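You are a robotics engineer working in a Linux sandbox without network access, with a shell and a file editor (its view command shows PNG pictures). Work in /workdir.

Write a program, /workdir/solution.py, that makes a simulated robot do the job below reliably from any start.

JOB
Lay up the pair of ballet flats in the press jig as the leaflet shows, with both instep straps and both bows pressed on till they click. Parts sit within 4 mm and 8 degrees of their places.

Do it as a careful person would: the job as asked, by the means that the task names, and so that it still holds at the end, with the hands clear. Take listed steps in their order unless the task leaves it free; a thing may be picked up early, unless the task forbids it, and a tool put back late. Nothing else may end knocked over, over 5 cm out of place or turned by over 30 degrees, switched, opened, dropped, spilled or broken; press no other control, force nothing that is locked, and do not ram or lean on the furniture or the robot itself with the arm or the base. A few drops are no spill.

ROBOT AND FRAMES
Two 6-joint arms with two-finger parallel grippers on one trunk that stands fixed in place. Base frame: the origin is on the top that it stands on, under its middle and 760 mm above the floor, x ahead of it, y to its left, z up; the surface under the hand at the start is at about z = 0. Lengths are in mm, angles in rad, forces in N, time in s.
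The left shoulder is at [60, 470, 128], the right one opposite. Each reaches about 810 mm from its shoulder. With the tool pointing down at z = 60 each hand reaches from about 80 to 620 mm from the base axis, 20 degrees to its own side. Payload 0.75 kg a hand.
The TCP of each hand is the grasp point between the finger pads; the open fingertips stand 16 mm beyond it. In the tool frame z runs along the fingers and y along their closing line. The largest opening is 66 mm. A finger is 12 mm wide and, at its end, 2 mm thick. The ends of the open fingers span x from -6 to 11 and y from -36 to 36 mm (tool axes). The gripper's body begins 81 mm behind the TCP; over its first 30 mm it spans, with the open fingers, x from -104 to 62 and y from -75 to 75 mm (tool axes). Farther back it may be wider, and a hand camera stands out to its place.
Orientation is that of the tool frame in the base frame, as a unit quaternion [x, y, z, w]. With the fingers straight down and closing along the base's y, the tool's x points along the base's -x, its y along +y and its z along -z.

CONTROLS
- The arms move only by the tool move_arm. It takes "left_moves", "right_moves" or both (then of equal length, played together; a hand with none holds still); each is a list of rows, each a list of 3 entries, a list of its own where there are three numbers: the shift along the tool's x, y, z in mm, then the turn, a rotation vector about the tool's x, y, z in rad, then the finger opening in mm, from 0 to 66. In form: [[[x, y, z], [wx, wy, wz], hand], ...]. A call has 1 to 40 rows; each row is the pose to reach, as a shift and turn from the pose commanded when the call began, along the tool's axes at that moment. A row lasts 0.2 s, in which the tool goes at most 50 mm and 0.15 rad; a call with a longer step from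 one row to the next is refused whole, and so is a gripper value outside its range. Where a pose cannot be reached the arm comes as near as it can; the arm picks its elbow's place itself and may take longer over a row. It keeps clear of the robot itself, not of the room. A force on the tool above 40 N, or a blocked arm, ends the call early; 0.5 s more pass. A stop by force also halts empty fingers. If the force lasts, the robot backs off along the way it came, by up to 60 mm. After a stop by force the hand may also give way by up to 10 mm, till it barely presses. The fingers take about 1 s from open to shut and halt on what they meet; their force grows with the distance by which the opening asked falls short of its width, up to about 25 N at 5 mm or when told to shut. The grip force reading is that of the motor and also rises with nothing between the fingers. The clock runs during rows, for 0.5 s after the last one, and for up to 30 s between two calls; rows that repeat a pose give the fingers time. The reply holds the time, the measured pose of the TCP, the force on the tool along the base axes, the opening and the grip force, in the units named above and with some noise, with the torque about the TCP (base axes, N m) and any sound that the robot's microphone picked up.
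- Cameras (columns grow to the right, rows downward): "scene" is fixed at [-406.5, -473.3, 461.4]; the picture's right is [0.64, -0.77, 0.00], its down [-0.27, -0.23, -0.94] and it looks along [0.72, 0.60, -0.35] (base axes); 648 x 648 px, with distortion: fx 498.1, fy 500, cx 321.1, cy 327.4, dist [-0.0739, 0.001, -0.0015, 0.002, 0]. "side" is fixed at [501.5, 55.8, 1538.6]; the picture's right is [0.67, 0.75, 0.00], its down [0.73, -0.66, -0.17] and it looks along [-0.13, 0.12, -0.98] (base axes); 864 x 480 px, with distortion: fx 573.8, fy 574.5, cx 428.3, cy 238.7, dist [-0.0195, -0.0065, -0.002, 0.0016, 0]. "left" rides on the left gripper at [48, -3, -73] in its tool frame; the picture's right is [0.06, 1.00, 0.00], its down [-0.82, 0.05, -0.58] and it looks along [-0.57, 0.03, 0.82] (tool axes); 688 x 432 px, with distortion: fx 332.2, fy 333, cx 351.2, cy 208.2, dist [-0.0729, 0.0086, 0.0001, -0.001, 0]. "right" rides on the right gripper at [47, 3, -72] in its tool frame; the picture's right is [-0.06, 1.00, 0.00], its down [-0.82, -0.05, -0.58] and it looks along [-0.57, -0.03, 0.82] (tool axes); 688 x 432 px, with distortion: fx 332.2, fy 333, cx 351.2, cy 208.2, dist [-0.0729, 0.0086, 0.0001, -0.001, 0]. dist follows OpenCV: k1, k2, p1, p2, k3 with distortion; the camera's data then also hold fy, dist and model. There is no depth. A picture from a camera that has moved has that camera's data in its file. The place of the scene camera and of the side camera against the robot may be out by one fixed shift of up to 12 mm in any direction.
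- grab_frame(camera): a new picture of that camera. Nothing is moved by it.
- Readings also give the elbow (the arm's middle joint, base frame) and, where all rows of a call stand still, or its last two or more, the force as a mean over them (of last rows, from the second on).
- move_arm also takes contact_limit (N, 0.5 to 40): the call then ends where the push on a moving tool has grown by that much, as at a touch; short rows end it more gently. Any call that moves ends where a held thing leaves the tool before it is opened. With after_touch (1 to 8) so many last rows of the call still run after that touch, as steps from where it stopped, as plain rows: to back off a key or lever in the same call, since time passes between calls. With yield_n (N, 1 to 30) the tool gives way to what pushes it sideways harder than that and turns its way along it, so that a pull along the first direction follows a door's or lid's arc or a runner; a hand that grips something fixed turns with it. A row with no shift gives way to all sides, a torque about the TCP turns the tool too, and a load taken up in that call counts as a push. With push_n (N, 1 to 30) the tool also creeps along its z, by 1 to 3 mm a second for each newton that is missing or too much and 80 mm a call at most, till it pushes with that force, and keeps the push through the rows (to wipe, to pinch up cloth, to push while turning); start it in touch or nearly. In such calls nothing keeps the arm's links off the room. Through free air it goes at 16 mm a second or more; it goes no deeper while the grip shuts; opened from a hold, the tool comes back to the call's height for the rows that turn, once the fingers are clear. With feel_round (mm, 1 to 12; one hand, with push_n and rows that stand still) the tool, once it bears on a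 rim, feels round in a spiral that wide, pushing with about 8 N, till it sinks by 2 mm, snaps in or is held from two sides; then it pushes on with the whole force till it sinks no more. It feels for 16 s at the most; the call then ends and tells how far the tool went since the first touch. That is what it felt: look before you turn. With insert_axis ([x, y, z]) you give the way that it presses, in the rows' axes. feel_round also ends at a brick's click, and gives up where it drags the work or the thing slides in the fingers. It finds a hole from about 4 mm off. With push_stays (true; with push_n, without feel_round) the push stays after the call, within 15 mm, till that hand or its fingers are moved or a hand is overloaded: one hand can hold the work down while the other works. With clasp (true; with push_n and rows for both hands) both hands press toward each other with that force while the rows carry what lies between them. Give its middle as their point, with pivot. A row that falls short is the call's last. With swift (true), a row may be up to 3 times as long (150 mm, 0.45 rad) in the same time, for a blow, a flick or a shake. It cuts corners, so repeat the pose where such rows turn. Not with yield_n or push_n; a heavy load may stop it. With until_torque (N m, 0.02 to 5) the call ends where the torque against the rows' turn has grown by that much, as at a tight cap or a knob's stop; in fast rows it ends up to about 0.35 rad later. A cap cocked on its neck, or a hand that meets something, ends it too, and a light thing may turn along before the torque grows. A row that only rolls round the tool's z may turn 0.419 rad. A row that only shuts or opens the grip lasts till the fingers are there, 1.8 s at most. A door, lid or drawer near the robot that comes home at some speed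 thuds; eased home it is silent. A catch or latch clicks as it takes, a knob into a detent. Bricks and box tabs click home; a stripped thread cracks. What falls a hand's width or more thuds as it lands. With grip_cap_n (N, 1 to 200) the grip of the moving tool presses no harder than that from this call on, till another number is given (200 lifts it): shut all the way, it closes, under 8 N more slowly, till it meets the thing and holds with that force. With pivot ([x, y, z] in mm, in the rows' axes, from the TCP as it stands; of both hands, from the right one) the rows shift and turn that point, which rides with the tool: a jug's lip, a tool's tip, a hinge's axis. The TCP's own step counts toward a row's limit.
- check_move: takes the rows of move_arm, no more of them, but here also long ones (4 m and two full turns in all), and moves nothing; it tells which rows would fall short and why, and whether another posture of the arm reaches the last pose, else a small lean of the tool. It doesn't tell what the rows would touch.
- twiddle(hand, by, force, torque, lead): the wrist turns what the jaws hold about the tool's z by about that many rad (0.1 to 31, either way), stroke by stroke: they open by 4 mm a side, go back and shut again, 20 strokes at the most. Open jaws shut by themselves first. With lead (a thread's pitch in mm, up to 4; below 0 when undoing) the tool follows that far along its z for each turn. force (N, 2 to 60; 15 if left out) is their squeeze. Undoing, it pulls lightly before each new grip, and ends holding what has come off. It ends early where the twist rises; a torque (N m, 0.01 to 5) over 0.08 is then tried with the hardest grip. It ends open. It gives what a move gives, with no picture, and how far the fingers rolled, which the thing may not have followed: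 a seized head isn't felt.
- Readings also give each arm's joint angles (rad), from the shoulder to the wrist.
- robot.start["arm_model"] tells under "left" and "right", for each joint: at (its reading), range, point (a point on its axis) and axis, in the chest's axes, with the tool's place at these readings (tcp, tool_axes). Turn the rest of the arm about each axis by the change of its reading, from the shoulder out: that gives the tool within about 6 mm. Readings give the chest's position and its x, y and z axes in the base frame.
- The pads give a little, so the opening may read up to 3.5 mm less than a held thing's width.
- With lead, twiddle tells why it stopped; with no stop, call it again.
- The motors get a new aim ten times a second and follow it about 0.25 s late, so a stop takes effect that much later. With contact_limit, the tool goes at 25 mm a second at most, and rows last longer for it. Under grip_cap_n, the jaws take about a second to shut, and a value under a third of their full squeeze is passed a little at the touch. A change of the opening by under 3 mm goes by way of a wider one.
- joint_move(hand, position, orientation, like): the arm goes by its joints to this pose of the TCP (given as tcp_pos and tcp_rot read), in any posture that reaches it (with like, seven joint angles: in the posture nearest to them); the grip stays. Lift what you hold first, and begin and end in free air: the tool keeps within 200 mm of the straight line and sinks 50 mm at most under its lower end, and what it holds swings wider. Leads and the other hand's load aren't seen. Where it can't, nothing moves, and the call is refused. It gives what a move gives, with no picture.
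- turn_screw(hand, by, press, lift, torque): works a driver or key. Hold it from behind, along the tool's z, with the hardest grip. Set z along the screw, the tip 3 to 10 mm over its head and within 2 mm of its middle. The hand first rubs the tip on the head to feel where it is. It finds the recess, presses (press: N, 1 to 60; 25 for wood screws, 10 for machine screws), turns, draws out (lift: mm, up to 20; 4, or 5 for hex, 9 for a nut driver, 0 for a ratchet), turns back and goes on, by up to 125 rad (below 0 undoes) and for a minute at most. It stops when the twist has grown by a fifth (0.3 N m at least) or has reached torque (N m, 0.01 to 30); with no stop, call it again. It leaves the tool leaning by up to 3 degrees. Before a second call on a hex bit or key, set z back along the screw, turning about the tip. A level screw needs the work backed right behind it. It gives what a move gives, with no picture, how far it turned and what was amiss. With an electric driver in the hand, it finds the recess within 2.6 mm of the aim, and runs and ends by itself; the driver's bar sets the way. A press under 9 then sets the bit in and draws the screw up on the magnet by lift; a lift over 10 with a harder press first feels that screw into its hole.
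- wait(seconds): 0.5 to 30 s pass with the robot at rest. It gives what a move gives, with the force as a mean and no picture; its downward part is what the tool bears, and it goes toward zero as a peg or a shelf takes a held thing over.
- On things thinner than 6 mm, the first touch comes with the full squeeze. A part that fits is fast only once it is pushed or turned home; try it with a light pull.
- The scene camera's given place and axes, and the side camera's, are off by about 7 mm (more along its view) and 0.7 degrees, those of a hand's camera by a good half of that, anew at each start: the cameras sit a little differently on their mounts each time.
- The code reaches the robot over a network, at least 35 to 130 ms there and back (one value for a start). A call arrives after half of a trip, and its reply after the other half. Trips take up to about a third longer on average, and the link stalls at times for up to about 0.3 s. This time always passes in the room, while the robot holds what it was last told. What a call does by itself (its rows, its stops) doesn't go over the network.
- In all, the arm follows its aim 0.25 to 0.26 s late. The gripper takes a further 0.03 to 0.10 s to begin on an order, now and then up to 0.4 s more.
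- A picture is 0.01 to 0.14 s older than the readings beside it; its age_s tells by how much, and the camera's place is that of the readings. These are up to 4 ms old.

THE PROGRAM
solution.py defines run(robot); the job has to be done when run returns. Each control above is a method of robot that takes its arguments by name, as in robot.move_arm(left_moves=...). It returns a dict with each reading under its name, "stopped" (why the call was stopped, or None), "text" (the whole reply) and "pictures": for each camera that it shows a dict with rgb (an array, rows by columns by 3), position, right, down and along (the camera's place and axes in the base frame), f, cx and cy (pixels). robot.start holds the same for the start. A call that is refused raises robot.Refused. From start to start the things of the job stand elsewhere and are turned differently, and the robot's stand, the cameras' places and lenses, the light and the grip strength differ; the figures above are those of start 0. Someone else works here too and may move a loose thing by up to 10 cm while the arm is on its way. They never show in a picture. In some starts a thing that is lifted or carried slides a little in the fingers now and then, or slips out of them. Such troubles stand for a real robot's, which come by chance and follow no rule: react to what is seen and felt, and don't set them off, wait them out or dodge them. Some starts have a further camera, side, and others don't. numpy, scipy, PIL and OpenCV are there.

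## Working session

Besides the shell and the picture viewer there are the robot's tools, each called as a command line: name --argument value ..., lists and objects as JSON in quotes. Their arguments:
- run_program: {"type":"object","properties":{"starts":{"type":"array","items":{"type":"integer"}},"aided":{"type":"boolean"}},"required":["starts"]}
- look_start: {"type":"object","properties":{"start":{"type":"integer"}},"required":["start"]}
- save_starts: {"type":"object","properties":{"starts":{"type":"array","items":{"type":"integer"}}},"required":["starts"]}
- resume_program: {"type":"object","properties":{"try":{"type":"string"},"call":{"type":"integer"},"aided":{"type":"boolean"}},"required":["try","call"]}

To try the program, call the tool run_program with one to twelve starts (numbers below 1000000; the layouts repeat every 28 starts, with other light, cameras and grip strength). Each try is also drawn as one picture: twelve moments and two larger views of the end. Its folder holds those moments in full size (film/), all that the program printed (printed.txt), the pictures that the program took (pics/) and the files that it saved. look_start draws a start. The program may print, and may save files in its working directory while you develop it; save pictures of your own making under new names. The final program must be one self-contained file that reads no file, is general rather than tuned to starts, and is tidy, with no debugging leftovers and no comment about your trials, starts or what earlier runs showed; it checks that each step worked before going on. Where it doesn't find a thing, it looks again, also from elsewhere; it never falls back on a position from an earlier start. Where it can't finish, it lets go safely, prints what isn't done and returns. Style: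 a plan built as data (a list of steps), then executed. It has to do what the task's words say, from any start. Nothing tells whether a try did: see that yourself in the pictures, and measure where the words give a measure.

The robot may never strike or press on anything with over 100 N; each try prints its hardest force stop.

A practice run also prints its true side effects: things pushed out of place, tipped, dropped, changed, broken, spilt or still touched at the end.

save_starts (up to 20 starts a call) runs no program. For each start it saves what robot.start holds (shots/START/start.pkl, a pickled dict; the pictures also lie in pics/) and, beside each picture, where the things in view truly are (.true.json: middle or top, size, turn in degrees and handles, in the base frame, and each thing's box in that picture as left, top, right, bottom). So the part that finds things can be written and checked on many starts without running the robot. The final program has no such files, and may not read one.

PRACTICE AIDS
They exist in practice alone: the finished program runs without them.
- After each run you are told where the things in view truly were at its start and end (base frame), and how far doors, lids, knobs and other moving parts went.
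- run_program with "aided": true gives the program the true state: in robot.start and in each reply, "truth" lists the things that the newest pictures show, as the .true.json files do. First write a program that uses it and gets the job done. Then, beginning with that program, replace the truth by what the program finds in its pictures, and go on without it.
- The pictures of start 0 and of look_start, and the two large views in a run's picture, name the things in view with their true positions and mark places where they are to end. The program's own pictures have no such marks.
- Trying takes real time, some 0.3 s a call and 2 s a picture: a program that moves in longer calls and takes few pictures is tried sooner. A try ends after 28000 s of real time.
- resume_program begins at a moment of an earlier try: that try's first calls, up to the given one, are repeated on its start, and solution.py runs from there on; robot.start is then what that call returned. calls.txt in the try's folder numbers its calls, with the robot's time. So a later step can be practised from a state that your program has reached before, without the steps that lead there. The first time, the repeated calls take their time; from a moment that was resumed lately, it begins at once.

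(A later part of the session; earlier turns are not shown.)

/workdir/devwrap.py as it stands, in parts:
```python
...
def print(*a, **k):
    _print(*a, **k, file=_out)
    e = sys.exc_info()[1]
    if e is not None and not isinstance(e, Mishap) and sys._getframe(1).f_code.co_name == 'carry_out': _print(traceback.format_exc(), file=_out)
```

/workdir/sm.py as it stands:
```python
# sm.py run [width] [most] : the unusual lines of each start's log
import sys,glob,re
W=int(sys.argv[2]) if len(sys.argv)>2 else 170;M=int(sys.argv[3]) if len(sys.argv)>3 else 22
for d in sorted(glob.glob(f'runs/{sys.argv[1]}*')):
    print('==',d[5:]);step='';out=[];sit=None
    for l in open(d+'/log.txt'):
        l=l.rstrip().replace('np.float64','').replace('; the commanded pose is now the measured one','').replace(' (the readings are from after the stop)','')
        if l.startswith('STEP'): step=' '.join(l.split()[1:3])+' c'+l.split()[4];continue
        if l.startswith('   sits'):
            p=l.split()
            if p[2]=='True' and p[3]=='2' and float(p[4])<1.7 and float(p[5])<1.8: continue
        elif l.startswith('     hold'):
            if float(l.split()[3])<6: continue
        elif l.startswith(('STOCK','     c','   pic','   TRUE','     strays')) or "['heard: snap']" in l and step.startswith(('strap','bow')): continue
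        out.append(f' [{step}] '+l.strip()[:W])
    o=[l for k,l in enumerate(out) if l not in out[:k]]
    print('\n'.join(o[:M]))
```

```bash
cd /workdir; python3 sm.py 038 2>&1 | cut -c1-200 | head -40; for s in 97 98 101; do echo "=== $s"; grep -E "^STEP|^lay|RELAY|SEARCH|sits|DROP|NOT DONE|!!" runs/038_start$s/log.txt | grep -v "^lay.*a move was stopped"| sed 's/the force on the tool passed its limit//; s/(the readings.*//' | cut -c1-150 | awk '/STEP shank/{f=1} f' | head -44; done
```

```text
== 038_start100
 [heel -1 c125] DROP heel over [198. -56.  29.]
 [heel -1 c125] lay right heel: dropped on purpose
 [heel -1 c125] LOST heel [203. -54.  45.]
 [heel -1 c125] SEARCH heel 4 views cpu 12: heel+1 top() [186.7 -53.6  17.8] yaw 0 lean 3 q0.78 TRUE [198.0, -52.0, 17.0] 1.0 tilt 0
 [heel -1 c125] sits heel True 2 1.6 1.8 TRUE [198.0, -52.0, 17.0] 1.0 tilt 0
 [shank 1 c274] DROP shank lift [330. 465.  54.]
 [shank 1 c274] lay left shank: dropped on purpose
 [shank 1 c274] LOST shank [334. 465.  71.]
 [shank 1 c274] SEARCH shank 4 views cpu 4: shank+1 top() [330.1 465.9  16.1] yaw -9 lean 0 q0.96 TRUE [334.0, 470.0, 17.0] -8.0 tilt 0
 [shank -1 c339] DROP shank way [ 283. -188.  102.]
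 [shank -1 c339] lay right shank: dropped on purpose
 [shank -1 c339] LOST shank [ 294. -187.  115.]
 [shank -1 c339] SEARCH shank 4 views cpu 4: shank+1 top() [ 306.8 -192.     0.3] yaw 28 lean 7 q0.87 TRUE [318.0, -188.0, 2.0] 28.0 tilt 0
 [shank -1 c339] RELAY shank+1 top() [ 306.8 -192.     0.3] yaw 28 lean 7 q0.87
 [cushion -1 c472] DROP cushion way [ 326. -367.   88.]
 [cushion -1 c472] lay right cushion: dropped on purpose
 [cushion -1 c472] LOST cushion [ 341. -367.   96.]
 [cushion -1 c472] SEARCH cushion 4 views cpu 4: cushion+1 top() [ 321.9 -360.4   13.8] yaw 40 lean 32 q0.91 TRUE [333.0, -359.0, 14.0] 45.0 tilt 31
 [insole -1 c579] DROP insole over [235. -56.  47.]
 [insole -1 c579] lay right insole: dropped on purpose
 [insole -1 c579] LOST insole [239. -55.  63.]
 [insole -1 c579] SEARCH insole 4 views cpu 10: insole-1 top() [259.7 -53.1  27.9] yaw -1 lean 0 q0.96 TRUE [268.0, -52.0, 27.0] -1.0 tilt 0
== 038_start101
 [heel 1 c69] sits heel False 5 1.8 2.7 TRUE [248.0, 52.0, 17.0] 0.0 tilt 0
 [heel 1 c69] lay left heel: the heel does not sit in its place
 [heel 1 c69] sits heel False 5 1.1 2.5 TRUE [248.0, 52.0, 17.0] 0.0 tilt 0
 [heel 1 c69] sits heel False 5 1.1 2.7 TRUE [248.0, 52.0, 17.0] 0.0 tilt 0
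 [heel 1 c69] sits heel True 5 1.5 2.3 TRUE [248.0, 52.0, 17.0] 0.0 tilt 0
 [sole 1 c245] DROP sole way [181. 175.  68.]
 [sole 1 c245] lay left sole: dropped on purpose
 [sole 1 c245] LOST sole [184. 174.  83.]
 [sole 1 c245] SEARCH sole 4 views cpu 8: sole+1 top() [202.6 168.1   6.6] yaw -9 lean 0 q0.83 TRUE [200.0, 178.0, 7.0] -9.0 tilt 0
 [shank 1 c377] DROP shank way [294.  62.  95.]
 [shank 1 c377] lay left shank: dropped on purpose
 [shank 1 c377] LOST shank [295.  62. 110.]
 [shank 1 c377] SEARCH shank 51 views cpu 62: shank+1 top() [437.1 -91.    2.4] yaw 90 lean 32 q0.82 TRUE [292.0, 70.0, 31.0] 182.0 tilt 90
 [shank 1 c377] RELAY shank+1 top() [437.1 -91.    2.4] yaw 90 lean 32 q0.82
 [shank 1 c377] LOST shank [436. -91.   1.]
 [shank 1 c377] lay left shank: the shank lies upside down
=== 97
STEP shank 1 call 306 real 396 cpu 57
   DROP shank way [375. 296.  81.]
lay left shank: dropped on purpose
   SEARCH shank 4 views cpu 4: shank+1 top() [378.4 296.6   1.5] yaw 179 lean 0 q0.91 TRUE [376.0, 303.0, 2.0] 0.0 tilt 0
   sits shank True 2 0.9 0.4 TRUE [299.0, 151.0, 23.0] 181.0 tilt 0
STEP shank -1 call 378 real 450 cpu 63
   DROP shank way [307.   1. 108.]
   !! 395 move_arm ['heard: thud']
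lay right shank: dropped on purpose
   SEARCH shank 4 views cpu 4: shank+1 top() [305.9   1.1  11.2] yaw 179 lean 11 q0.90 TRUE [305.0, 7.0, 12.0] 0.0 tilt 0
   RELAY shank+1 top() [305.9   1.1  11.2] yaw 179 lean 11 q0.90
lay right shank: the fingers do not get down round the shank
   RELAY shank+1 top() [305.9   1.1  11.2] yaw 180 lean 10 q0.90
lay right shank: the fingers do not get down round the shank
   RELAY shank+1 top() [305.8  -0.1  10.7] yaw -178 lean 11 q0.90
lay right shank: the shank lies upside down
   RELAY shank+1 top(0, 180) [306.9 -11.1  12.9] yaw 1 lean 10 q0.68
lay right shank: the left hand touches something
   RELAY shank+1 top(0, 180) [306.9 -11.4  12.6] yaw 1 lean 10 q0.68
lay right shank: the fingers do not get down round the shank
   RELAY shank+1 top(0, 180) [306.6  -8.5  12.8] yaw 1 lean 10 q0.68
lay right shank: the shank is not where it was
   SEARCH shank 157 views cpu 163: shank+1 top() [ 667.7 -126.2    1.5] yaw -0 lean 0 q0.65 TRUE [305.0, 5.0, 12.0] 1.0 tilt 0
STEP check:sole 1 call 1036 real 1192 cpu 248
   sits sole True 2 0.9 0.4 TRUE [319.0, 151.0, 25.0] 0.0 tilt 0
STEP check:sole -1 call 1042 real 1197 cpu 249
   sits sole False 5 0.8 -0.1 TRUE [309.0, 20.0, 25.0] 26.0 tilt 0
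STEP sole -1 call 1057 real 1211 cpu 250
   SEARCH sole 4 views cpu 11: sole-1 top() [309.5  16.   24.6] yaw 25 lean 0 q0.91 TRUE [309.0, 20.0, 25.0] 26.0 tilt 0
   RELAY sole-1 top() [309.5  16.   24.6] yaw 25 lean 0 q0.91
STEP check:heel -1 call 1100 real 1264 cpu 264
   sits heel False 5 2.5 5.2 TRUE [248.0, 48.0, 17.0] 0.0 tilt 0
STEP heel -1 call 1116 real 1280 cpu 266
   sits heel False 5 3.6 7.5 TRUE [248.0, 48.0, 17.0] 0.0 tilt 0
   sits heel True 2 0.4 0.8 TRUE [249.0, 48.0, 17.0] 0.0 tilt 0
STEP check:sole 1 call 1170 real 1322 cpu 269
   sits sole True 2 0.9 0.4 TRUE [319.0, 151.0, 25.0] 0.0 tilt 0
STEP check:shank 1 call 1176 real 1327 cpu 270
   sits shank True 2 1.4 -0.1 TRUE [299.0, 151.0, 23.0] 181.0 tilt 0
STEP sole -1 call 1182 real 1331 cpu 270
   sits sole True 2 1.0 0.0 TRUE [319.0, 48.0, 25.0] 0.0 tilt 0
STEP check:shank 1 call 1228 real 1371 cpu 273
   sits shank True 2 1.4 -0.1 TRUE [299.0, 151.0, 23.0] 181.0 tilt 0
STEP shank -1 call 1235 real 1378 cpu 273
=== 98
STEP shank 1 call 414 real 496 cpu 78
   DROP shank lift [373. 474.  53.]
lay left shank: dropped on purpose
   SEARCH shank 4 views cpu 4: shank+1 top() [370.8 487.2   6.9] yaw 5 lean 0 q0.95 TRUE [378.0, 485.0, 8.0] 185.0 tilt 180
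   RELAY shank+1 top() [370.8 487.2   6.9] yaw 5 lean 0 q0.95
lay left shank: the shank lies upside down
   RELAY shank+1 top(0, 180) [370.3 487.3   6.6] yaw -176 lean 0 q0.94
lay left shank: the fingers shut to 0 mm on the shank
   RELAY shank+1 top(0, 180) [370.5 487.3   6.6] yaw -175 lean 0 q0.94
lay left shank: the fingers shut to 0 mm on the shank
   RELAY shank+1 top(0, 180) [370.  487.4   6.6] yaw -175 lean 0 q0.94
lay left shank: the fingers shut to 0 mm on the shank
   SEARCH shank 4 views cpu 5: shank+1 top() [369.6 487.3   7. ] yaw 4 lean 0 q0.95 TRUE [378.0, 484.0, 8.0] 184.0 tilt 180
   RELAY shank+1 top() [369.6 487.3   7. ] yaw 4 lean 0 q0.95
lay left shank: the shank lies upside down
   RELAY shank+1 top(0, 180) [369.  487.    6.7] yaw -175 lean 0 q0.90
lay left shank: the fingers shut to 0 mm on the shank
   RELAY shank+1 top(0, 180) [368.7 487.3   6.7] yaw -175 lean 0 q0.90
lay left shank: the fingers shut to 0 mm on the shank
   RELAY shank+1 top(0, 180) [366.5 486.3   6.6] yaw -176 lean 2 q0.90
lay left shank: the fingers shut to 0 mm on the shank
   !! 833 joint_move ["stopped (left hand):  at 47 N 
   SEARCH shank 151 views cpu 153: shank+1 top() [361.  481.3   6.9] yaw 5 lean 0 q0.93 TRUE [379.0, 483.0, 8.0] 184.0 tilt 180
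   RELAY shank+1 top() [361.  481.3   6.9] yaw 5 lean 0 q0.93
lay left shank: the shank lies upside down
   RELAY shank+1 top(0, 180) [360.6 482.9   5.1] yaw -175 lean 0 q0.98
lay left shank: the fingers shut to 0 mm on the shank
   RELAY shank+1 top(0, 180) [360.6 482.9   5.2] yaw -175 lean 3 q0.98
lay left shank: the fingers shut to 0 mm on the shank
STEP withdraw: 0 call 1112 real 1246 cpu 258
NOT DONE lay left shank; lay right shank; lay left cushion; lay right cushion; lay left insole; lay right insole; lay left gel; lay right gel; lay lef
=== 101
STEP shank 1 call 377 real 447 cpu 57
   DROP shank way [294.  62.  95.]
lay left shank: dropped on purpose
   SEARCH shank 51 views cpu 62: shank+1 top() [437.1 -91.    2.4] yaw 90 lean 32 q0.82 TRUE [292.0, 70.0, 31.0] 182.0 tilt 90
   RELAY shank+1 top() [437.1 -91.    2.4] yaw 90 lean 32 q0.82
lay left shank: the shank lies upside down
   RELAY shank+1 top(0, 180) [436.8 -90.7   1. ] yaw -95 lean 33 q0.56
lay left shank: the shank cannot be fetched from where it lies
   RELAY shank+1 top(0, 180) [436.8 -90.7   1. ] yaw -95 lean 33 q0.56
lay left shank: the shank cannot be fetched from where it lies
   RELAY shank+1 top(0, 180) [436.8 -90.7   1. ] yaw -95 lean 33 q0.56
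lay left shank: the shank cannot be fetched from where it lies
   SEARCH shank 139 views cpu 144: TRUE [292.0, 70.0, 31.0] 182.0 tilt 90
   SEARCH shank 142 views cpu 176: shank+1 top() [ 378.3 -493.5    1.2] yaw 86 lean 5 q0.55 TRUE [231.0, -468.0, 17.0] -5.0 tilt 0
STEP check:sole 1 call 1600 real 1994 cpu 440
   sits sole True 2 0.9 0.5 TRUE [319.0, 51.0, 25.0] 0.0 tilt 0
STEP check:sole -1 call 1608 real 2006 cpu 442
   sits sole True 2 0.4 0.0 TRUE [319.0, -52.0, 25.0] 0.0 tilt 0
STEP shank 1 call 1615 real 2014 cpu 443
   RELAY shank+1 top() [ 378.3 -493.5    1.2] yaw 86 lean 5 q0.55
lay left shank: the fingers shut to 0 mm on the shank
   RELAY shank+1 top() [ 378.1 -493.2    1.2] yaw 86 lean 5 q0.55
lay left shank: the fingers shut to 0 mm on the shank
   RELAY shank+1 top() [ 374.3 -494.6    1.5] yaw 84 lean 5 q0.55
lay left shank: the fingers shut to 0 mm on the shank
   SEARCH shank 154 views cpu 166: TRUE [227.0, -468.0, 17.0] -7.0 tilt 0
   SEARCH shank 145 views cpu 152: shank+1 top() [312.5 -37.2  17.2] yaw 180 lean 2 q0.97 TRUE [292.0, 70.0, 31.0] 182.0 tilt 90
   RELAY shank+1 top() [312.5 -37.2  17.2] yaw 180 lean 2 q0.97
lay left shank: the shank is not where it was
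   SEARCH shank 154 views cpu 152: shank+1 top() [ 413.4 -109.5    2.7] yaw 176 lean 9 q0.76 TRUE [292.0, 70.0, 31.0] 182.0 tilt 90
   RELAY shank+1 top() [ 413.4 -109.5    2.7] yaw 176 lean 9 q0.76
lay left shank: the fingers shut to 46 mm on the shank
   RELAY shank+1 top() [ 412.9 -109.2    3.2] yaw 176 lean 9 q0.76
lay left shank: the shank slipped out of the fingers
STEP withdraw: 0 call 3363 real 3791 cpu 926
NOT DONE lay left shank; lay right shank; lay left cushion; lay right cushion; lay left insole; lay right insole; lay left gel; lay right gel; lay lef
```

```bash
cd /workdir && cat > t56.py <<'E'
import glob,re,sys,numpy as np,collections
for pat in sys.argv[1:]:
    D=collections.defaultdict(list)
    for f in sorted(sum((glob.glob(f'runs/{p}_*/log.txt') for p in pat.split(',')),[])):
        for l in open(f):
            m=re.match(r'\s+sits (\w+) (True|False) (\d+) (\S+) (\S+) TRUE \[(.*?)\] (\S+) tilt (\d+)',l)
            if m:
                c=np.array(m[6].split(','),float); ok=int(m[8])<=1 and c[2]=={'heel':17,'sole':25,'shank':23,'cushion':23,'insole':27,'gel':28,'upper':50}.get(m[1],-1)
                if ok: D[m[1]].append((m[2]=='True',int(m[3]),float(m[4]),float(m[5])))
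    print(pat)
    for k,v in D.items():
        v=np.array(v,float); print(f'  {k:8s} n{len(v):3d} false {int((1-v[:,0]).sum())} pics {v[:,1].mean():.1f} across {np.median(v[:,2]):.1f}/{np.percentile(v[:,2],90):.1f} high {np.median(v[:,3]):.1f}/{np.percentile(v[:,3],90):.1f}')
E
python3 t56.py 027,028,029,030 036,037,038; awk '/STEP shank 1/{f=1} f' runs/038_start98/log.txt | cut -c1-170 | grep -v strays | sed -n 22,62p
```

```text
027,028,029,030
  heel     n 77 false 7 pics 2.4 across 0.8/1.2 high 1.0/2.1
  sole     n 92 false 0 pics 2.0 across 0.8/1.2 high 0.2/0.8
  shank    n 72 false 4 pics 2.7 across 1.0/1.5 high 0.3/1.7
  cushion  n 50 false 1 pics 2.1 across 0.6/1.3 high -0.1/1.4
  insole   n 55 false 0 pics 2.0 across 0.7/1.2 high 1.2/1.6
  gel      n 54 false 0 pics 2.0 across 0.6/1.0 high 0.2/1.0
  upper    n113 false 0 pics 2.1 across 1.2/2.4 high 0.5/2.3
036,037,038
  heel     n 61 false 15 pics 2.9 across 1.0/2.0 high 1.3/4.7
  sole     n 52 false 1 pics 2.1 across 0.8/1.1 high 0.2/0.8
  shank    n 34 false 0 pics 2.5 across 1.0/1.4 high 0.2/1.3
  cushion  n 14 false 0 pics 2.1 across 0.6/1.2 high 0.3/1.1
  insole   n 20 false 4 pics 2.6 across 0.6/1.2 high 1.3/4.5
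  gel      n 12 false 0 pics 2.0 across 0.7/1.1 high 0.3/0.8
  upper    n 30 false 0 pics 2.1 across 1.0/2.4 high 0.6/1.6
     hold left cost 1.0 [0.0, 0.0, 0.0, 1.0, 1.6, 54.0, 12.0] lean 0
   LOST shank [371. 488.   5.]
lay left shank: the shank lies upside down
   pic84 c450 make_out<reach_for tray:0.94/77/1/1 insole:0.99/56/0/0 gel:0.97/80/1/1 cushion:0.81/71/2/2 shank:0.94/101/8/8
     c452 l rise   tip [372.7 464.9 102.1] off [ 0.1  0.7 -0.1] dq [ 1  1 -1 -5  1  2] F-4 w65.9
   RELAY shank+1 top(0, 180) [370.3 487.3   6.6] yaw -176 lean 0 q0.94
     hold left cost 65.6 [0.0, 0.0, 9.2, 2.4, 0.0, 11.4, 12.0] lean 42
   pic85 c455 make_out<reach_for tray:0.93/122/2/2 insole:0.95/93/3/3 cushion:0.86/104/3/3 gel:0.92/27/1/1 shank:0.99/18/0/0
     c458 approach off [ 0.7 -0.2 -1. ] yaw -1.9 trim [ 2  4 -3 -2  1  0] F2
   pic86 c459 make_out<reach_for tray:0.95/69/2/2 insole:0.95/46/2/2 cushion:0.98/48/1/1 shank:0.84/140/2/2
     c460 open 23 -> 23.2 moved [-0.5 -0.  -1.3] F2
     c461 l lower  tip [370.6 486.5  18. ] off [ 0.1 -0.8  2.5] dq [ 1 -5 -2  3  6 -1] F10 w23.2
     c462 open 0 -> 0.0 moved [ 0.5 -9.1  0.3] F10
     c463 open 23 -> 22.8 moved [-1.  11.5 -0.6] F11
lay left shank: the fingers shut to 0 mm on the shank
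     c465 l rise   tip [370.5 488.6  50.1] off [ 0.6 -0.2 -2.7] dq [-1 10 -4  2  0 -1] F-5 w23.0
     c466 open 66 -> 66.1 moved [0.1 0.4 0.9] F-5
   RELAY shank+1 top(0, 180) [370.5 487.3   6.6] yaw -175 lean 0 q0.94
     hold left cost 71.6 [0.0, 0.0, 9.2, 2.4, 0.0, 11.4, 12.0] lean 42
   pic87 c469 make_out<reach_for tray:0.94/125/1/1 insole:0.96/96/3/3 cushion:0.81/105/0/0 gel:0.91/33/1/1 shank:0.90/95/0/0
     c472 approach off [-0.6 -0.1 -1.4] yaw 2.0 trim [ 1  2  1 -1 -3  1] F3
   pic88 c473 make_out<reach_for tray:0.95/68/1/1 cushion:0.96/47/0/0 shank:0.92/119/8/8
     c474 open 23 -> 23.6 moved [ 0.1 -0.1 -0.8] F1
     c475 l lower  tip [370.9 486.9  18.1] off [ 0.8 -0.5  2.6] dq [-1 -6 -2  4  3  1] F7 w23.6
     c476 open 0 -> 0.0 moved [-1.4 -0.2 -3. ] F3
     c477 open 23 -> 23.1 moved [ 0.3  3.7 -0.9] F4
lay left shank: the fingers shut to 0 mm on the shank
     c479 l rise   tip [370.1 489.8  47. ] off [ 0.4 -0.5 -2.4] dq [-1  8 -2  4 -1  0] F-4 w23.3
     c480 open 66 -> 66.1 moved [0.2 0.  0.5] F-5
   RELAY shank+1 top(0, 180) [370.  487.4   6.6] yaw -175 lean 0 q0.94
     hold left cost 77.7 [0.0, 0.0, 9.2, 2.4, 0.0, 11.4, 12.0] lean 42
   pic89 c483 make_out<reach_for tray:0.92/127/9/9 insole:0.94/99/5/5 cushion:0.82/104/1/1 gel:0.94/35/1/1 shank:0.88/95/0/0
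     c486 approach off [ 0.6 -0.9 -0.8] yaw -5.1 trim [ 2  2  1  0 -4 -1] F3
   pic90 c487 make_out<reach_for tray:0.97/70/4/4 insole:0.99/52/2/2 cushion:0.95/48/1/1 shank:0.88/138/3/3
     c488 open 23 -> 23.7 moved [-0.2 -0.  -0.2] F2
     c489 l lower  tip [371.5 487.   18.2] off [0.6 0.  3.2] dq [ 0 -7 -2  0  6 -6] F7 w23.7
     c490 l lower  tip [371.6 487.   17.8] off [0.7 0.  6. ] dq [  0 -11  -5   0  15  -6] F15 w23.7
     c491 l lower  tip [371.6 487.   17.9] off [0.7 0.1 5. ] dq [-3 -9 -5  4 12 -8] F13 w23.7
     c492 open 0 -> 0.0 moved [  0.6 -10.2   0.3] F14
     c493 open 23 -> 23.1 moved [-1.1 11.1 -0.2] F14
lay left shank: the fingers shut to 0 mm on the shank
```

```bash
cd /workdir && grep -E "sits (heel|insole) False" runs/03[678]*/log.txt | sed 's/runs.//; s/.log.txt//' | cut -c1-120; awk '/STEP heel 1/{f=1} f' runs/038_start101/log.txt | grep -E "pic|sits" | cut -c1-150 | head -16
```

```text
036_start87:   sits heel False 5 1.9 3.6 TRUE [248.0, 252.0, 17.0] 0.0 tilt 0
036_start87:   sits heel False 5 1.7 3.0 TRUE [248.0, 252.0, 17.0] 0.0 tilt 0
036_start88:   sits heel False 5 1.5 5.7 TRUE [248.0, -52.0, 17.0] 0.0 tilt 0
036_start88:   sits heel False 5 1.3 5.2 TRUE [248.0, -52.0, 17.0] 0.0 tilt 0
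038_start101:   sits heel False 5 1.8 2.7 TRUE [248.0, 52.0, 17.0] 0.0 tilt 0
038_start101:   sits heel False 5 1.1 2.5 TRUE [248.0, 52.0, 17.0] 0.0 tilt 0
038_start101:   sits heel False 5 1.1 2.7 TRUE [248.0, 52.0, 17.0] 0.0 tilt 0
038_start93:   sits heel False 5 2.5 5.3 TRUE [248.0, 152.0, 17.0] -1.0 tilt 0
038_start93:   sits heel False 5 2.2 5.0 TRUE [248.0, 152.0, 17.0] -1.0 tilt 0
038_start93:   sits heel False 5 2.3 4.7 TRUE [248.0, 152.0, 17.0] -1.0 tilt 0
038_start93:   sits heel False 5 1.0 3.9 TRUE [249.0, 48.0, 18.0] 0.0 tilt 3
038_start93:   sits insole False 5 0.7 4.5 TRUE [319.0, 152.0, 27.0] 0.0 tilt 0
038_start93:   sits insole False 5 0.7 4.6 TRUE [319.0, 152.0, 27.0] 0.0 tilt 0
038_start93:   sits insole False 5 1.1 5.4 TRUE [319.0, 153.0, 27.0] 0.0 tilt 0
038_start93:   sits insole False 5 0.6 3.6 TRUE [319.0, 153.0, 28.0] 1.0 tilt 1
038_start93:   sits insole False 5 1.2 3.3 TRUE [319.0, 153.0, 27.0] 0.0 tilt 0
038_start97:   sits heel False 5 2.2 4.2 TRUE [249.0, 152.0, 17.0] 0.0 tilt 0
038_start97:   sits heel False 5 1.2 2.1 TRUE [249.0, 48.0, 17.0] 0.0 tilt 0
038_start97:   sits heel False 5 2.5 5.2 TRUE [248.0, 48.0, 17.0] 0.0 tilt 0
038_start97:   sits heel False 5 3.6 7.5 TRUE [248.0, 48.0, 17.0] 0.0 tilt 0
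038_start99:   sits heel False 5 0.9 3.1 TRUE [249.0, 151.0, 18.0] 0.0 tilt 2
038_start99:   sits heel False 5 0.9 3.1 TRUE [249.0, 151.0, 18.0] 0.0 tilt 2
038_start99:   sits heel False 5 1.0 2.3 TRUE [248.0, 48.0, 17.0] 0.0 tilt 0
   pic21 c73 make_out<reach_for cushion:0.96/78/1/1 gel:0.80/52/0/0 heel:0.81/148/1/1
   pic22 c77 make_out<reach_for gel:0.98/41/0/0 heel:0.84/219/0/0
   pic23 c89 look_with_load<bring_near jig:0.85/236/1/1 sole:0.95/74/3/3 heel*:0.99/212/3/3
   pic24 c93 look_with_load<line_up jig:0.86/237/5/5 heel*:0.95/212/1/1
   pic25 c99 look_with_load<put jig:0.84/289/1/1 heel*:0.91/211/1/1
   pic26 c106 look_closely<looks_round jig:0.77/332/3/3 upper:0.50/101/1/1 upper:0.83/37/0/0 heel:0.99/43/2/2 heel:0.76/144/4/14
   pic27 c109 look_closely<looks_round jig:0.80/333/0/0 upper:0.68/165/1/1 sole:0.76/56/1/1 upper:0.84/183/1/1 heel:0.91/152/5/13
   pic28 c112 look_closely<looks_round jig:0.74/316/5/5 insole:0.97/32/3/3 shank:0.00/0/0/0 heel:0.81/133/11/11
   pic29 c115 look_closely<looks_round jig:0.83/263/2/2 upper:0.71/274/3/3 heel:0.71/148/2/2
   pic30 c118 look_closely<looks_round jig:0.78/350/1/1 upper:0.86/223/1/1 sole:0.78/66/0/0 heel:0.86/136/6/6
   sits heel False 5 1.8 2.7 TRUE [248.0, 52.0, 17.0] 0.0 tilt 0
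   pic31 c123 look_closely<looks_round jig:0.78/327/1/1 upper:0.50/113/1/1 upper:0.78/41/0/0 heel:0.99/43/1/1 heel:0.85/110/2/2
   pic32 c126 look_closely<looks_round jig:0.80/327/0/0 upper:0.68/171/1/1 sole:0.75/57/0/0 upper:0.86/185/1/1 heel:0.90/148/9/9
   pic33 c129 look_closely<looks_round jig:0.75/333/3/3 insole:0.95/34/3/3 shank:0.00/0/0/0 heel:0.81/127/2/36
   pic34 c132 look_closely<looks_round jig:0.82/281/2/2 upper:0.69/281/3/3 heel:0.75/112/2/13
   pic35 c135 look_closely<looks_round jig:0.76/351/1/1 upper:0.85/220/1/1 sole:0.84/62/0/0 heel:0.84/152/9/9
```

```bash
cd /workdir && ls src old | head -60 && wc -l src/* && cat mk.py
```

```text
old:
devwrap6.py
final_031.py
parts_t.py
parts_t0.py
src1
src10
src11
src12
src13
src14
src2
src3
src4
src5
src6
src7
src8
src9

src:
a_geom.py
b_colours.py
c_mesh.py
c_parts.py
d_kinematics.py
e_picture.py
f_world.py
g_sight.py
h_finding.py
i_room.py
j_arm.py
k_grips.py
l_worker.py
z_plan.py
    84 src/a_geom.py
    29 src/b_colours.py
    96 src/c_mesh.py
   166 src/c_parts.py
    63 src/d_kinematics.py
   284 src/e_picture.py
   193 src/f_world.py
   146 src/g_sight.py
   319 src/h_finding.py
   101 src/i_room.py
   225 src/j_arm.py
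   185 src/k_grips.py
   485 src/l_worker.py
    34 src/z_plan.py
  2410 total
# mk.py final | mk.py STEPS [RESUME] [extra file / settings]
import sys,glob,os
src=''.join(open(f).read() for f in sorted(glob.glob('/workdir/src/*.py')))
if sys.argv[1]=='final': open('/workdir/solution.py','w').write(src)
else:
    res=eval(sys.argv[2]) if len(sys.argv)>2 else None
    extra=''.join((open(a).read() if os.path.exists(a) else a)+'\n' for a in sys.argv[3:])
    open('/workdir/solution.py','w').write(src+f'\nSTEPS={int(sys.argv[1])}\nRESUME={res!r}\n'+open('/workdir/devwrap.py').read()+'\n'+extra)
```

```bash
cd /workdir && cat src/c_parts.py src/c_mesh.py
```

```text
# ---------------------------------------------------------------- the things of the job
# Each in its own frame: x towards the toe, y to the left, z up from its underside; handed ones for the left foot.

LAST = [(94.7, -7.4), (93.5, 2.5), (85.0, 14.1), (70.7, 23.3), (55.4, 28.7), (38.3, 31.3), (19.8, 29.9), (-5.5, 25.5),
        (-39.5, 22.9), (-69.2, 22.2), (-88.4, 15.9), (-94.9, 0.0), (-88.4, -15.8), (-68.7, -21.8), (-39.7, -20.4),
        (-15.9, -19.8), (5.8, -23.4), (25.6, -29.1), (45.3, -32.1), (63.5, -29.7), (79.1, -24.6), (90.7, -16.1)]
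UPPER_BULGE = [(94.4, -7.4, 21.0), (92.4, 2.0, 21.9), (83.6, 12.5, 23.4), (69.4, 20.7, 24.7), (54.6, 25.6, 25.8),
               (38.0, 28.7, 26.3), (20.1, 27.4, 25.4), (-4.9, 23.3, 24.1), (-39.9, 21.4, 24.5), (-69.8, 21.6, 26.7),
               (-86.2, 17.4, 28.2), (-95.4, 0.0, 28.5), (-86.4, -17.3, 28.0), (-69.9, -21.5, 26.0), (-40.0, -20.2, 23.3),
               (-14.9, -20.1, 22.3), (5.2, -23.7, 22.6), (25.2, -29.0, 23.1), (46.1, -31.7, 23.0), (63.4, -29.2, 22.5),
               (79.1, -24.3, 21.7), (90.7, -15.9, 20.9)]
TOPLINE = [(38.6, -1.0, 28.6), (37.7, 3.9, 28.5), (34.2, 10.0, 28.0), (27.9, 14.9, 27.4), (20.2, 17.7, 27.2),
           (10.0, 19.6, 27.6), (-4.0, 20.0, 28.9), (-19.9, 19.3, 30.8), (-44.8, 18.9, 34.6), (-70.7, 18.8, 40.0),
           (-86.7, 15.3, 43.0), (-95.0, -0.2, 44.0), (-86.6, -15.1, 43.2), (-70.9, -19.1, 39.5), (-45.2, -18.2, 34.2),
           (-25.2, -17.1, 31.2), (-8.1, -17.8, 29.5), (5.8, -18.7, 29.5), (17.8, -18.8, 28.8), (27.6, -16.3, 28.7),
           (34.0, -11.8, 28.5), (37.9, -5.8, 28.5)]
LEAFLET_LEAN = 0.53
LEAFLET_SHOES = [(-128, 48), (-108, 78), (-118, 68), (-94, 37), (-74, 68), (-84, 57), (85, 73), (116, 73), (44, 160), (69, 152)]
INSOLE_ON_TRAY = np.array([-5.0, -37.0])
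NEST = np.array([-3.4, 52.0])
PLATE_TOP, RIM_TOP, PAD_TOP, TRAY_TOP, PEDESTAL_TOP = 9.9, 14.7, 17.2, 5.1, 15.0
POCKET_FLOOR, SOLE_FLOOR, SOLE_TOP, INSOLE_TOP, LEDGE_TOP, STUD_TOP = 3.0, 6.4, 13.3, 2.4, 18.7, 31.5
HEEL_X, SHANK_X, CUSHION_X, GEL_X = -73.4, -18.9, 41.2, -67.5
LEDGES, STUD = (-11.9, 1.6), (51.1, -2.3)


def jig_meshes():
    meshes = [slab(rounded(226.5, 198.0, 1, -1.9, steps=2), 0, PLATE_TOP, "plate", 0.4)]
    for y in (NEST[1], -NEST[1]):
        inner = d_shape(51.6, 47.8, 4.1, HEEL_X, y)
        rim = outset(inner, ((4.3, PLATE_TOP), (4.2, RIM_TOP), (1.3, RIM_TOP), (0, PLATE_TOP)))
        meshes += [slab(rounded(123.6, 55.1, 1.5, 25.4, y, 2), PLATE_TOP, PAD_TOP, "rubber", 0.4),
                   loft(rim, "rubber", caps=(False, False))]
    return meshes


def tray_meshes():
    pedestals = ((19, 16, -75.5, 43), (28, 22, -13.5, 43), (36, 8, 59, 43), (8, 32, -55, -37), (8, 32, 42, -37))
    return [slab(rounded(189.6, 134.6, 0.5, steps=2), 0, TRAY_TOP, "wood")] + [
        slab(rounded(length, width, 0.2, x, y, 2), TRAY_TOP, PEDESTAL_TOP - 0.2, "wood", marks=False)
        for length, width, x, y in pedestals]


def heel_meshes():
    return [slab(d_shape(49.9, 46.0, 3.3), 0, 7.4, "heel", 0.3)] + [
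        slab(circle(2.6, x, steps=6), 7.4, 13.8, "heel", marks=False) for x in (-9, 9)]


def shank_meshes():
    return [slab(rounded(54.0, 11.4, 0.5, steps=2), 0, 1.2, "steel"),
            slab(rounded(44, 4, 0.5, steps=2), 1.2, 3.0, "steel", marks=False)]


def sole_meshes():
    last, inside = smooth(LAST), 0.3
    wall = outset(last, ((3.3, 0), (3.3, 2), (3.6, SOLE_TOP - 1), (2.9, SOLE_TOP), (2.4, SOLE_TOP), (inside, SOLE_FLOOR)))
    pockets = [circle(3.7, -78.9, steps=8), circle(3.7, -60.9, steps=8), rounded(55.9, 13.5, 1.4, SHANK_X, -0.2, 2),
               rounded(44.1, 36.0, 3.7, CUSHION_X, -0.4)]
    return [loft(wall, "sole", caps=(True, False)), pierced(grown(last, inside), SOLE_FLOOR, pockets, "sole")] + [
        loft(outset(outline, ((-0.2, POCKET_FLOOR), (0, SOLE_FLOOR))), "pocket", caps=(True, False)) for outline in pockets]


def insole_meshes():
    return [slab(smooth(LAST), 0, INSOLE_TOP, "insole"), patch(rounded(30.8, 24.8, 4.4, GEL_X), INSOLE_TOP, "window")]


def upper_meshes():
    last, bulge, top = smooth(LAST), smooth(UPPER_BULGE), smooth(TOPLINE)
    foot, hem = outset(last, ((-0.2, 0), (-2.0, 0)))
    skin = [(1 - s) ** 2 * foot + 2 * s * (1 - s) * bulge + s * s * top for s in np.linspace(0, 1, 6)]
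    tube = [(0.9 * np.cos(a), top[:, 2] + 1.5 * np.sin(a)) for a in np.linspace(-0.5, 1.5, 7) * np.pi]
    pin = outset(circle(2.0, *STUD), ((0, STUD_TOP), (0, STUD_TOP + 2.1), (-1, STUD_TOP + 3.2)))
    return [loft(skin, "pink", caps=(False, False), back="lining"), loft([hem, foot], "lining", caps=(False, False)),
            loft(outset(top[:, :2], tube), "piping", caps=(False, False)), loft(pin, "gold"),
            slab(circle(5.4, *STUD, 16), 28.9, STUD_TOP, "gold", 0.4)] + [
        slab(rounded(13.5, 7, 0.5, LEDGES[0], LEDGES[1] + y * 24.9, 2), 15.6, LEDGE_TOP, "gold", 0.2) for y in (1, -1)]


def strap_meshes():
    half = np.array([(27.2, 0), (27.3, 5.0), (27.4, 10.4), (26.8, 14.6), (24.9, 18.9), (21.8, 22.5), (17.3, 25.6), (12.1, 27.9),
                     (6.1, 29.2)])
    outer = np.vstack([half, [(0, 29.7)], half[::-1] * [-1, 1]])
    inner = outer + 2.5 * unit(np.gradient(outer, axis=0))[:, ::-1] * [-1, 1]
    x = 5.9
    cuts = np.array([[[x, *i], [x, *o], [-x, *o], [-x, *i]] for o, i in zip(outer, inner)])
    return [loft(cuts, "pink", closed=False), loft(cuts[:, [3, 0]], "insole", (False, False), closed=False, marks=False)]


def bow_meshes():
    half = np.array([(3.0, 5.1), (8.8, 15.1), (7.8, 17.8)])
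    plan = np.vstack([half, [(0, 18.8)], half[::-1] * [-1, 1]])
    wing = loft(outset(plan, ((-1.1, 0), (0, 1.3), (0, 7.0), (-1.9, 9.2))), "ribbon")
    knot = outset(circle(5.3, steps=16), ((-0.5, 0), (0, 1), (0, 7.6), (-1.0, 8.9), (-1.9, 9.8)))
    return [wing, mirrored(wing), loft(knot, "gold")]


def on_leaflet(points):
    """Points of the sheet, given to the right of its middle and up from its foot, in the easel's frame."""
    right, up = np.asarray(points, float).T
    return np.c_[up * np.sin(LEAFLET_LEAN), -right, up * np.cos(LEAFLET_LEAN)]


def leaflet_meshes():
    def sheet(corners, material, forward):
        return Mesh(on_leaflet(corners) - [forward, 0, 0], [(0, 1, 2), (0, 2, 3)], material)

    return [sheet([(-210, 6), (210, 6), (210, 303), (-210, 303)], "paper", 0),
            sheet([(70.5, 18), (130.5, 18), (130.5, 86), (70.5, 86)], "print", 0.1),
            sheet([(-150, 41), (-87, 19), (-52, 73), (-115, 93)], "print", 0.1)]


BUILDERS = {
    "jig": jig_meshes,
    "leaflet": leaflet_meshes,
    "tray": tray_meshes,
    "heel": heel_meshes,
    "sole": sole_meshes,
    "shank": shank_meshes,
    "cushion": lambda: [slab(rounded(41.5, 33.7, 3.6, steps=4), 0, 3.8, "cushion", 0.6)],
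    "insole": insole_meshes,
    "gel": lambda: [slab(rounded(29.0, 23.1, 5.0, steps=4), 0, 5.6, "gel", 0.8)],
    "upper": upper_meshes,
    "strap": strap_meshes,
    "bow": bow_meshes,
}
HANDED = ("sole", "insole", "upper")
SAME_TURNED_ROUND = ("shank", "cushion", "gel", "strap", "bow")
# Turns (degrees about x and y) that bring a part onto the other faces on which it may lie after a fall; and the turns
# that are tried when it is sought, which include leaning and leave out what looks the same.
ON_SIDE, ON_END, UPSIDE_DOWN = ((90, 0), (-90, 0)), ((0, 90), (0, -90)), (0, 180)
FACES = {"heel": (*ON_SIDE, *ON_END, UPSIDE_DOWN), "sole": (*ON_SIDE, UPSIDE_DOWN), "shank": (UPSIDE_DOWN,),
         "cushion": (*ON_SIDE, *ON_END), "insole": (UPSIDE_DOWN,), "gel": (*ON_SIDE, *ON_END), "upper": (*ON_SIDE, UPSIDE_DOWN),
         "strap": (*ON_END, UPSIDE_DOWN), "bow": (*ON_END, UPSIDE_DOWN)}
SOUGHT = {kind: ((33, 0), (-33, 0), (62, 0), (-62, 0), *FACES[kind]) for kind in HANDED}
SOUGHT.update(heel=((45, 0), (-45, 0), (0, 45), (0, -45), ON_SIDE[0], *ON_END), shank=((35, 0), (0, 35)),
              strap=((42, 0), (0, 45), ON_END[0], UPSIDE_DOWN), bow=((35, 0), ON_END[0]))
SOUGHT.update(dict.fromkeys(("cushion", "gel"), ((45, 0), (0, 45), ON_SIDE[0], ON_END[0])))
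# Half the length and breadth, and the height, of the patch on which a part has pins or a rib; its underside is plain.
RELIEF = {"heel": (15, 6, 7.4), "shank": (23, 2.5, 1.2)}


def resting(points, turn):
    """The pose that gives these points such a turn, and then sets them on the ground over the origin."""
    R = Rotation.from_rotvec([*turn, 0], degrees=True).as_matrix()
    turned = points @ R.T
    return pose(-np.r_[(turned.min(0) + turned.max(0))[:2] / 2, turned[:, 2].min()], R)


def lie_of(kind, side, topple):
    """A part's own frame within the level frame that it is given when it has toppled."""
    return resting(points_of(kind, side), topple) if topple else np.eye(4)


@functools.lru_cache(None)
def meshes_of(kind, side=1, topple=()):
    if topple:
        T = lie_of(kind, side, topple)
        return [Mesh(carry(T, mesh.points), mesh.faces, mesh.material, mesh.back, mesh.marks) for mesh in meshes_of(kind, side)]
    return BUILDERS[kind]() if side > 0 else [mirrored(mesh) for mesh in meshes_of(kind)]


@functools.lru_cache(None)
def points_of(kind, side=1, topple=()):
    return np.vstack([mesh.points for mesh in meshes_of(kind, side, topple)])


# ---------------------------------------------------------------- meshes

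class Mesh:
    """Triangles of one material (and another on their backs), with the edges between them."""

    def __init__(self, points, faces, material, back=None, marks=True):
        self.points, self.faces = np.asarray(points, float), np.asarray(faces)
        self.material, self.back, self.marks = material, back or material, marks
        shared = {}
        for index, (a, b, c) in enumerate(self.faces):
            for i, j, third in ((a, b, c), (b, c, a), (c, a, b)):
                shared.setdefault((min(i, j), max(i, j)), []).append((index, third))
        self.edges = np.array(list(shared))
        self.edge_faces = np.array([[s[0][0], s[-1][0]] for s in shared.values()])
        self.edge_third = np.array([s[0][1] for s in shared.values()])


def ring(outline, z):
    return np.c_[outline, np.broadcast_to(z, len(outline))]


def loft(rings, material, caps=(True, True), closed=True, **options):
    """The surface through a row of rings that run anticlockwise, from the bottom up."""
    n, points, faces = len(rings[0]), list(np.vstack(rings)), []
    for k in range(len(rings) - 1):
        for i in range(n if closed else n - 1):
            a, b = k * n + i, k * n + (i + 1) % n
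            faces += [(a, b, b + n), (a, b + n, a + n)]
    for wanted, k, order in zip(caps, (0, len(rings) - 1), (-1, 1)):
        if wanted:
            points.append(rings[k].mean(0))
            faces += [(k * n + i, k * n + (i + 1) % n, len(points) - 1)[::order] for i in range(n)]
    return Mesh(points, faces, material, **options)


def grown(outline, by):
    along = unit(unit(np.roll(outline, -1, 0) - outline) + unit(outline - np.roll(outline, 1, 0)))
    return outline + by * np.c_[along[:, 1], -along[:, 0]]


def outset(outline, steps):
    """Rings that follow an outline, each by so much farther out and at its height."""
    return [ring(grown(outline, by), z) for by, z in steps]


def slab(outline, bottom, top, material, bevel=0.0, **options):
    return loft(outset(outline, [(0, bottom), (0, top - bevel)] + [(-bevel, top)] * bool(bevel)), material, **options)


def patch(outline, z, material):
    """A flat patch that stands for the shaded mouth of a pocket or hole."""
    return loft([ring(outline, z + 0.05)], material, caps=(False, True))


def pierced(outline, z, holes, material):
    """A flat face with holes in it."""
    holes = [np.linspace(hole, np.roll(hole, -1, 0), 3, endpoint=False, axis=1).reshape(-1, 2) for hole in holes]
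    points = np.vstack([outline] + holes)
    faces = Delaunay(points).simplices
    within = [[cv2.pointPolygonTest(np.float32(shape), centre, False) > 0 for centre in points[faces].mean(1).tolist()]
              for shape in [outline] + holes]
    return Mesh(ring(points, z), faces[np.sum(within, 0) == 1], material, marks=False)


def rounded(length, width, radius, x=0.0, y=0.0, steps=3):
    corners = []
    for k, (sx, sy) in enumerate(((1, 1), (-1, 1), (-1, -1), (1, -1))):
        a = (k + np.linspace(0, 1, steps)) * np.pi / 2
        corners.append(np.c_[x + sx * (length / 2 - radius) + radius * np.cos(a),
                             y + sy * (width / 2 - radius) + radius * np.sin(a)])
    return np.vstack(corners)


def circle(radius, x=0.0, y=0.0, steps=12):
    a = np.arange(steps) * 2 * np.pi / steps
    return np.c_[x + radius * np.cos(a), y + radius * np.sin(a)]


def d_shape(length, width, radius, x=0.0, y=0.0):
    """A heel's outline: square in front, half round behind."""
    a = np.linspace(np.pi / 2, 3 * np.pi / 2, 17)
    back = np.c_[x - length / 2 + width / 2 * (1 + np.cos(a)), y + width / 2 * np.sin(a)]
    box = rounded(length, width, radius, x, y, 4)
    return np.vstack([box[:4], back, box[-4:]])


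def smooth(knots, between=3):
    knots = np.asarray(knots, float)
    curve = CubicSpline(np.arange(len(knots) + 1), np.vstack([knots, knots[:1]]), bc_type="periodic")
    return curve(np.arange(len(knots) * between) / between)


def mirrored(mesh):
    return Mesh(mesh.points * [1, -1, 1], mesh.faces[:, ::-1], mesh.material, mesh.back, mesh.marks)
```

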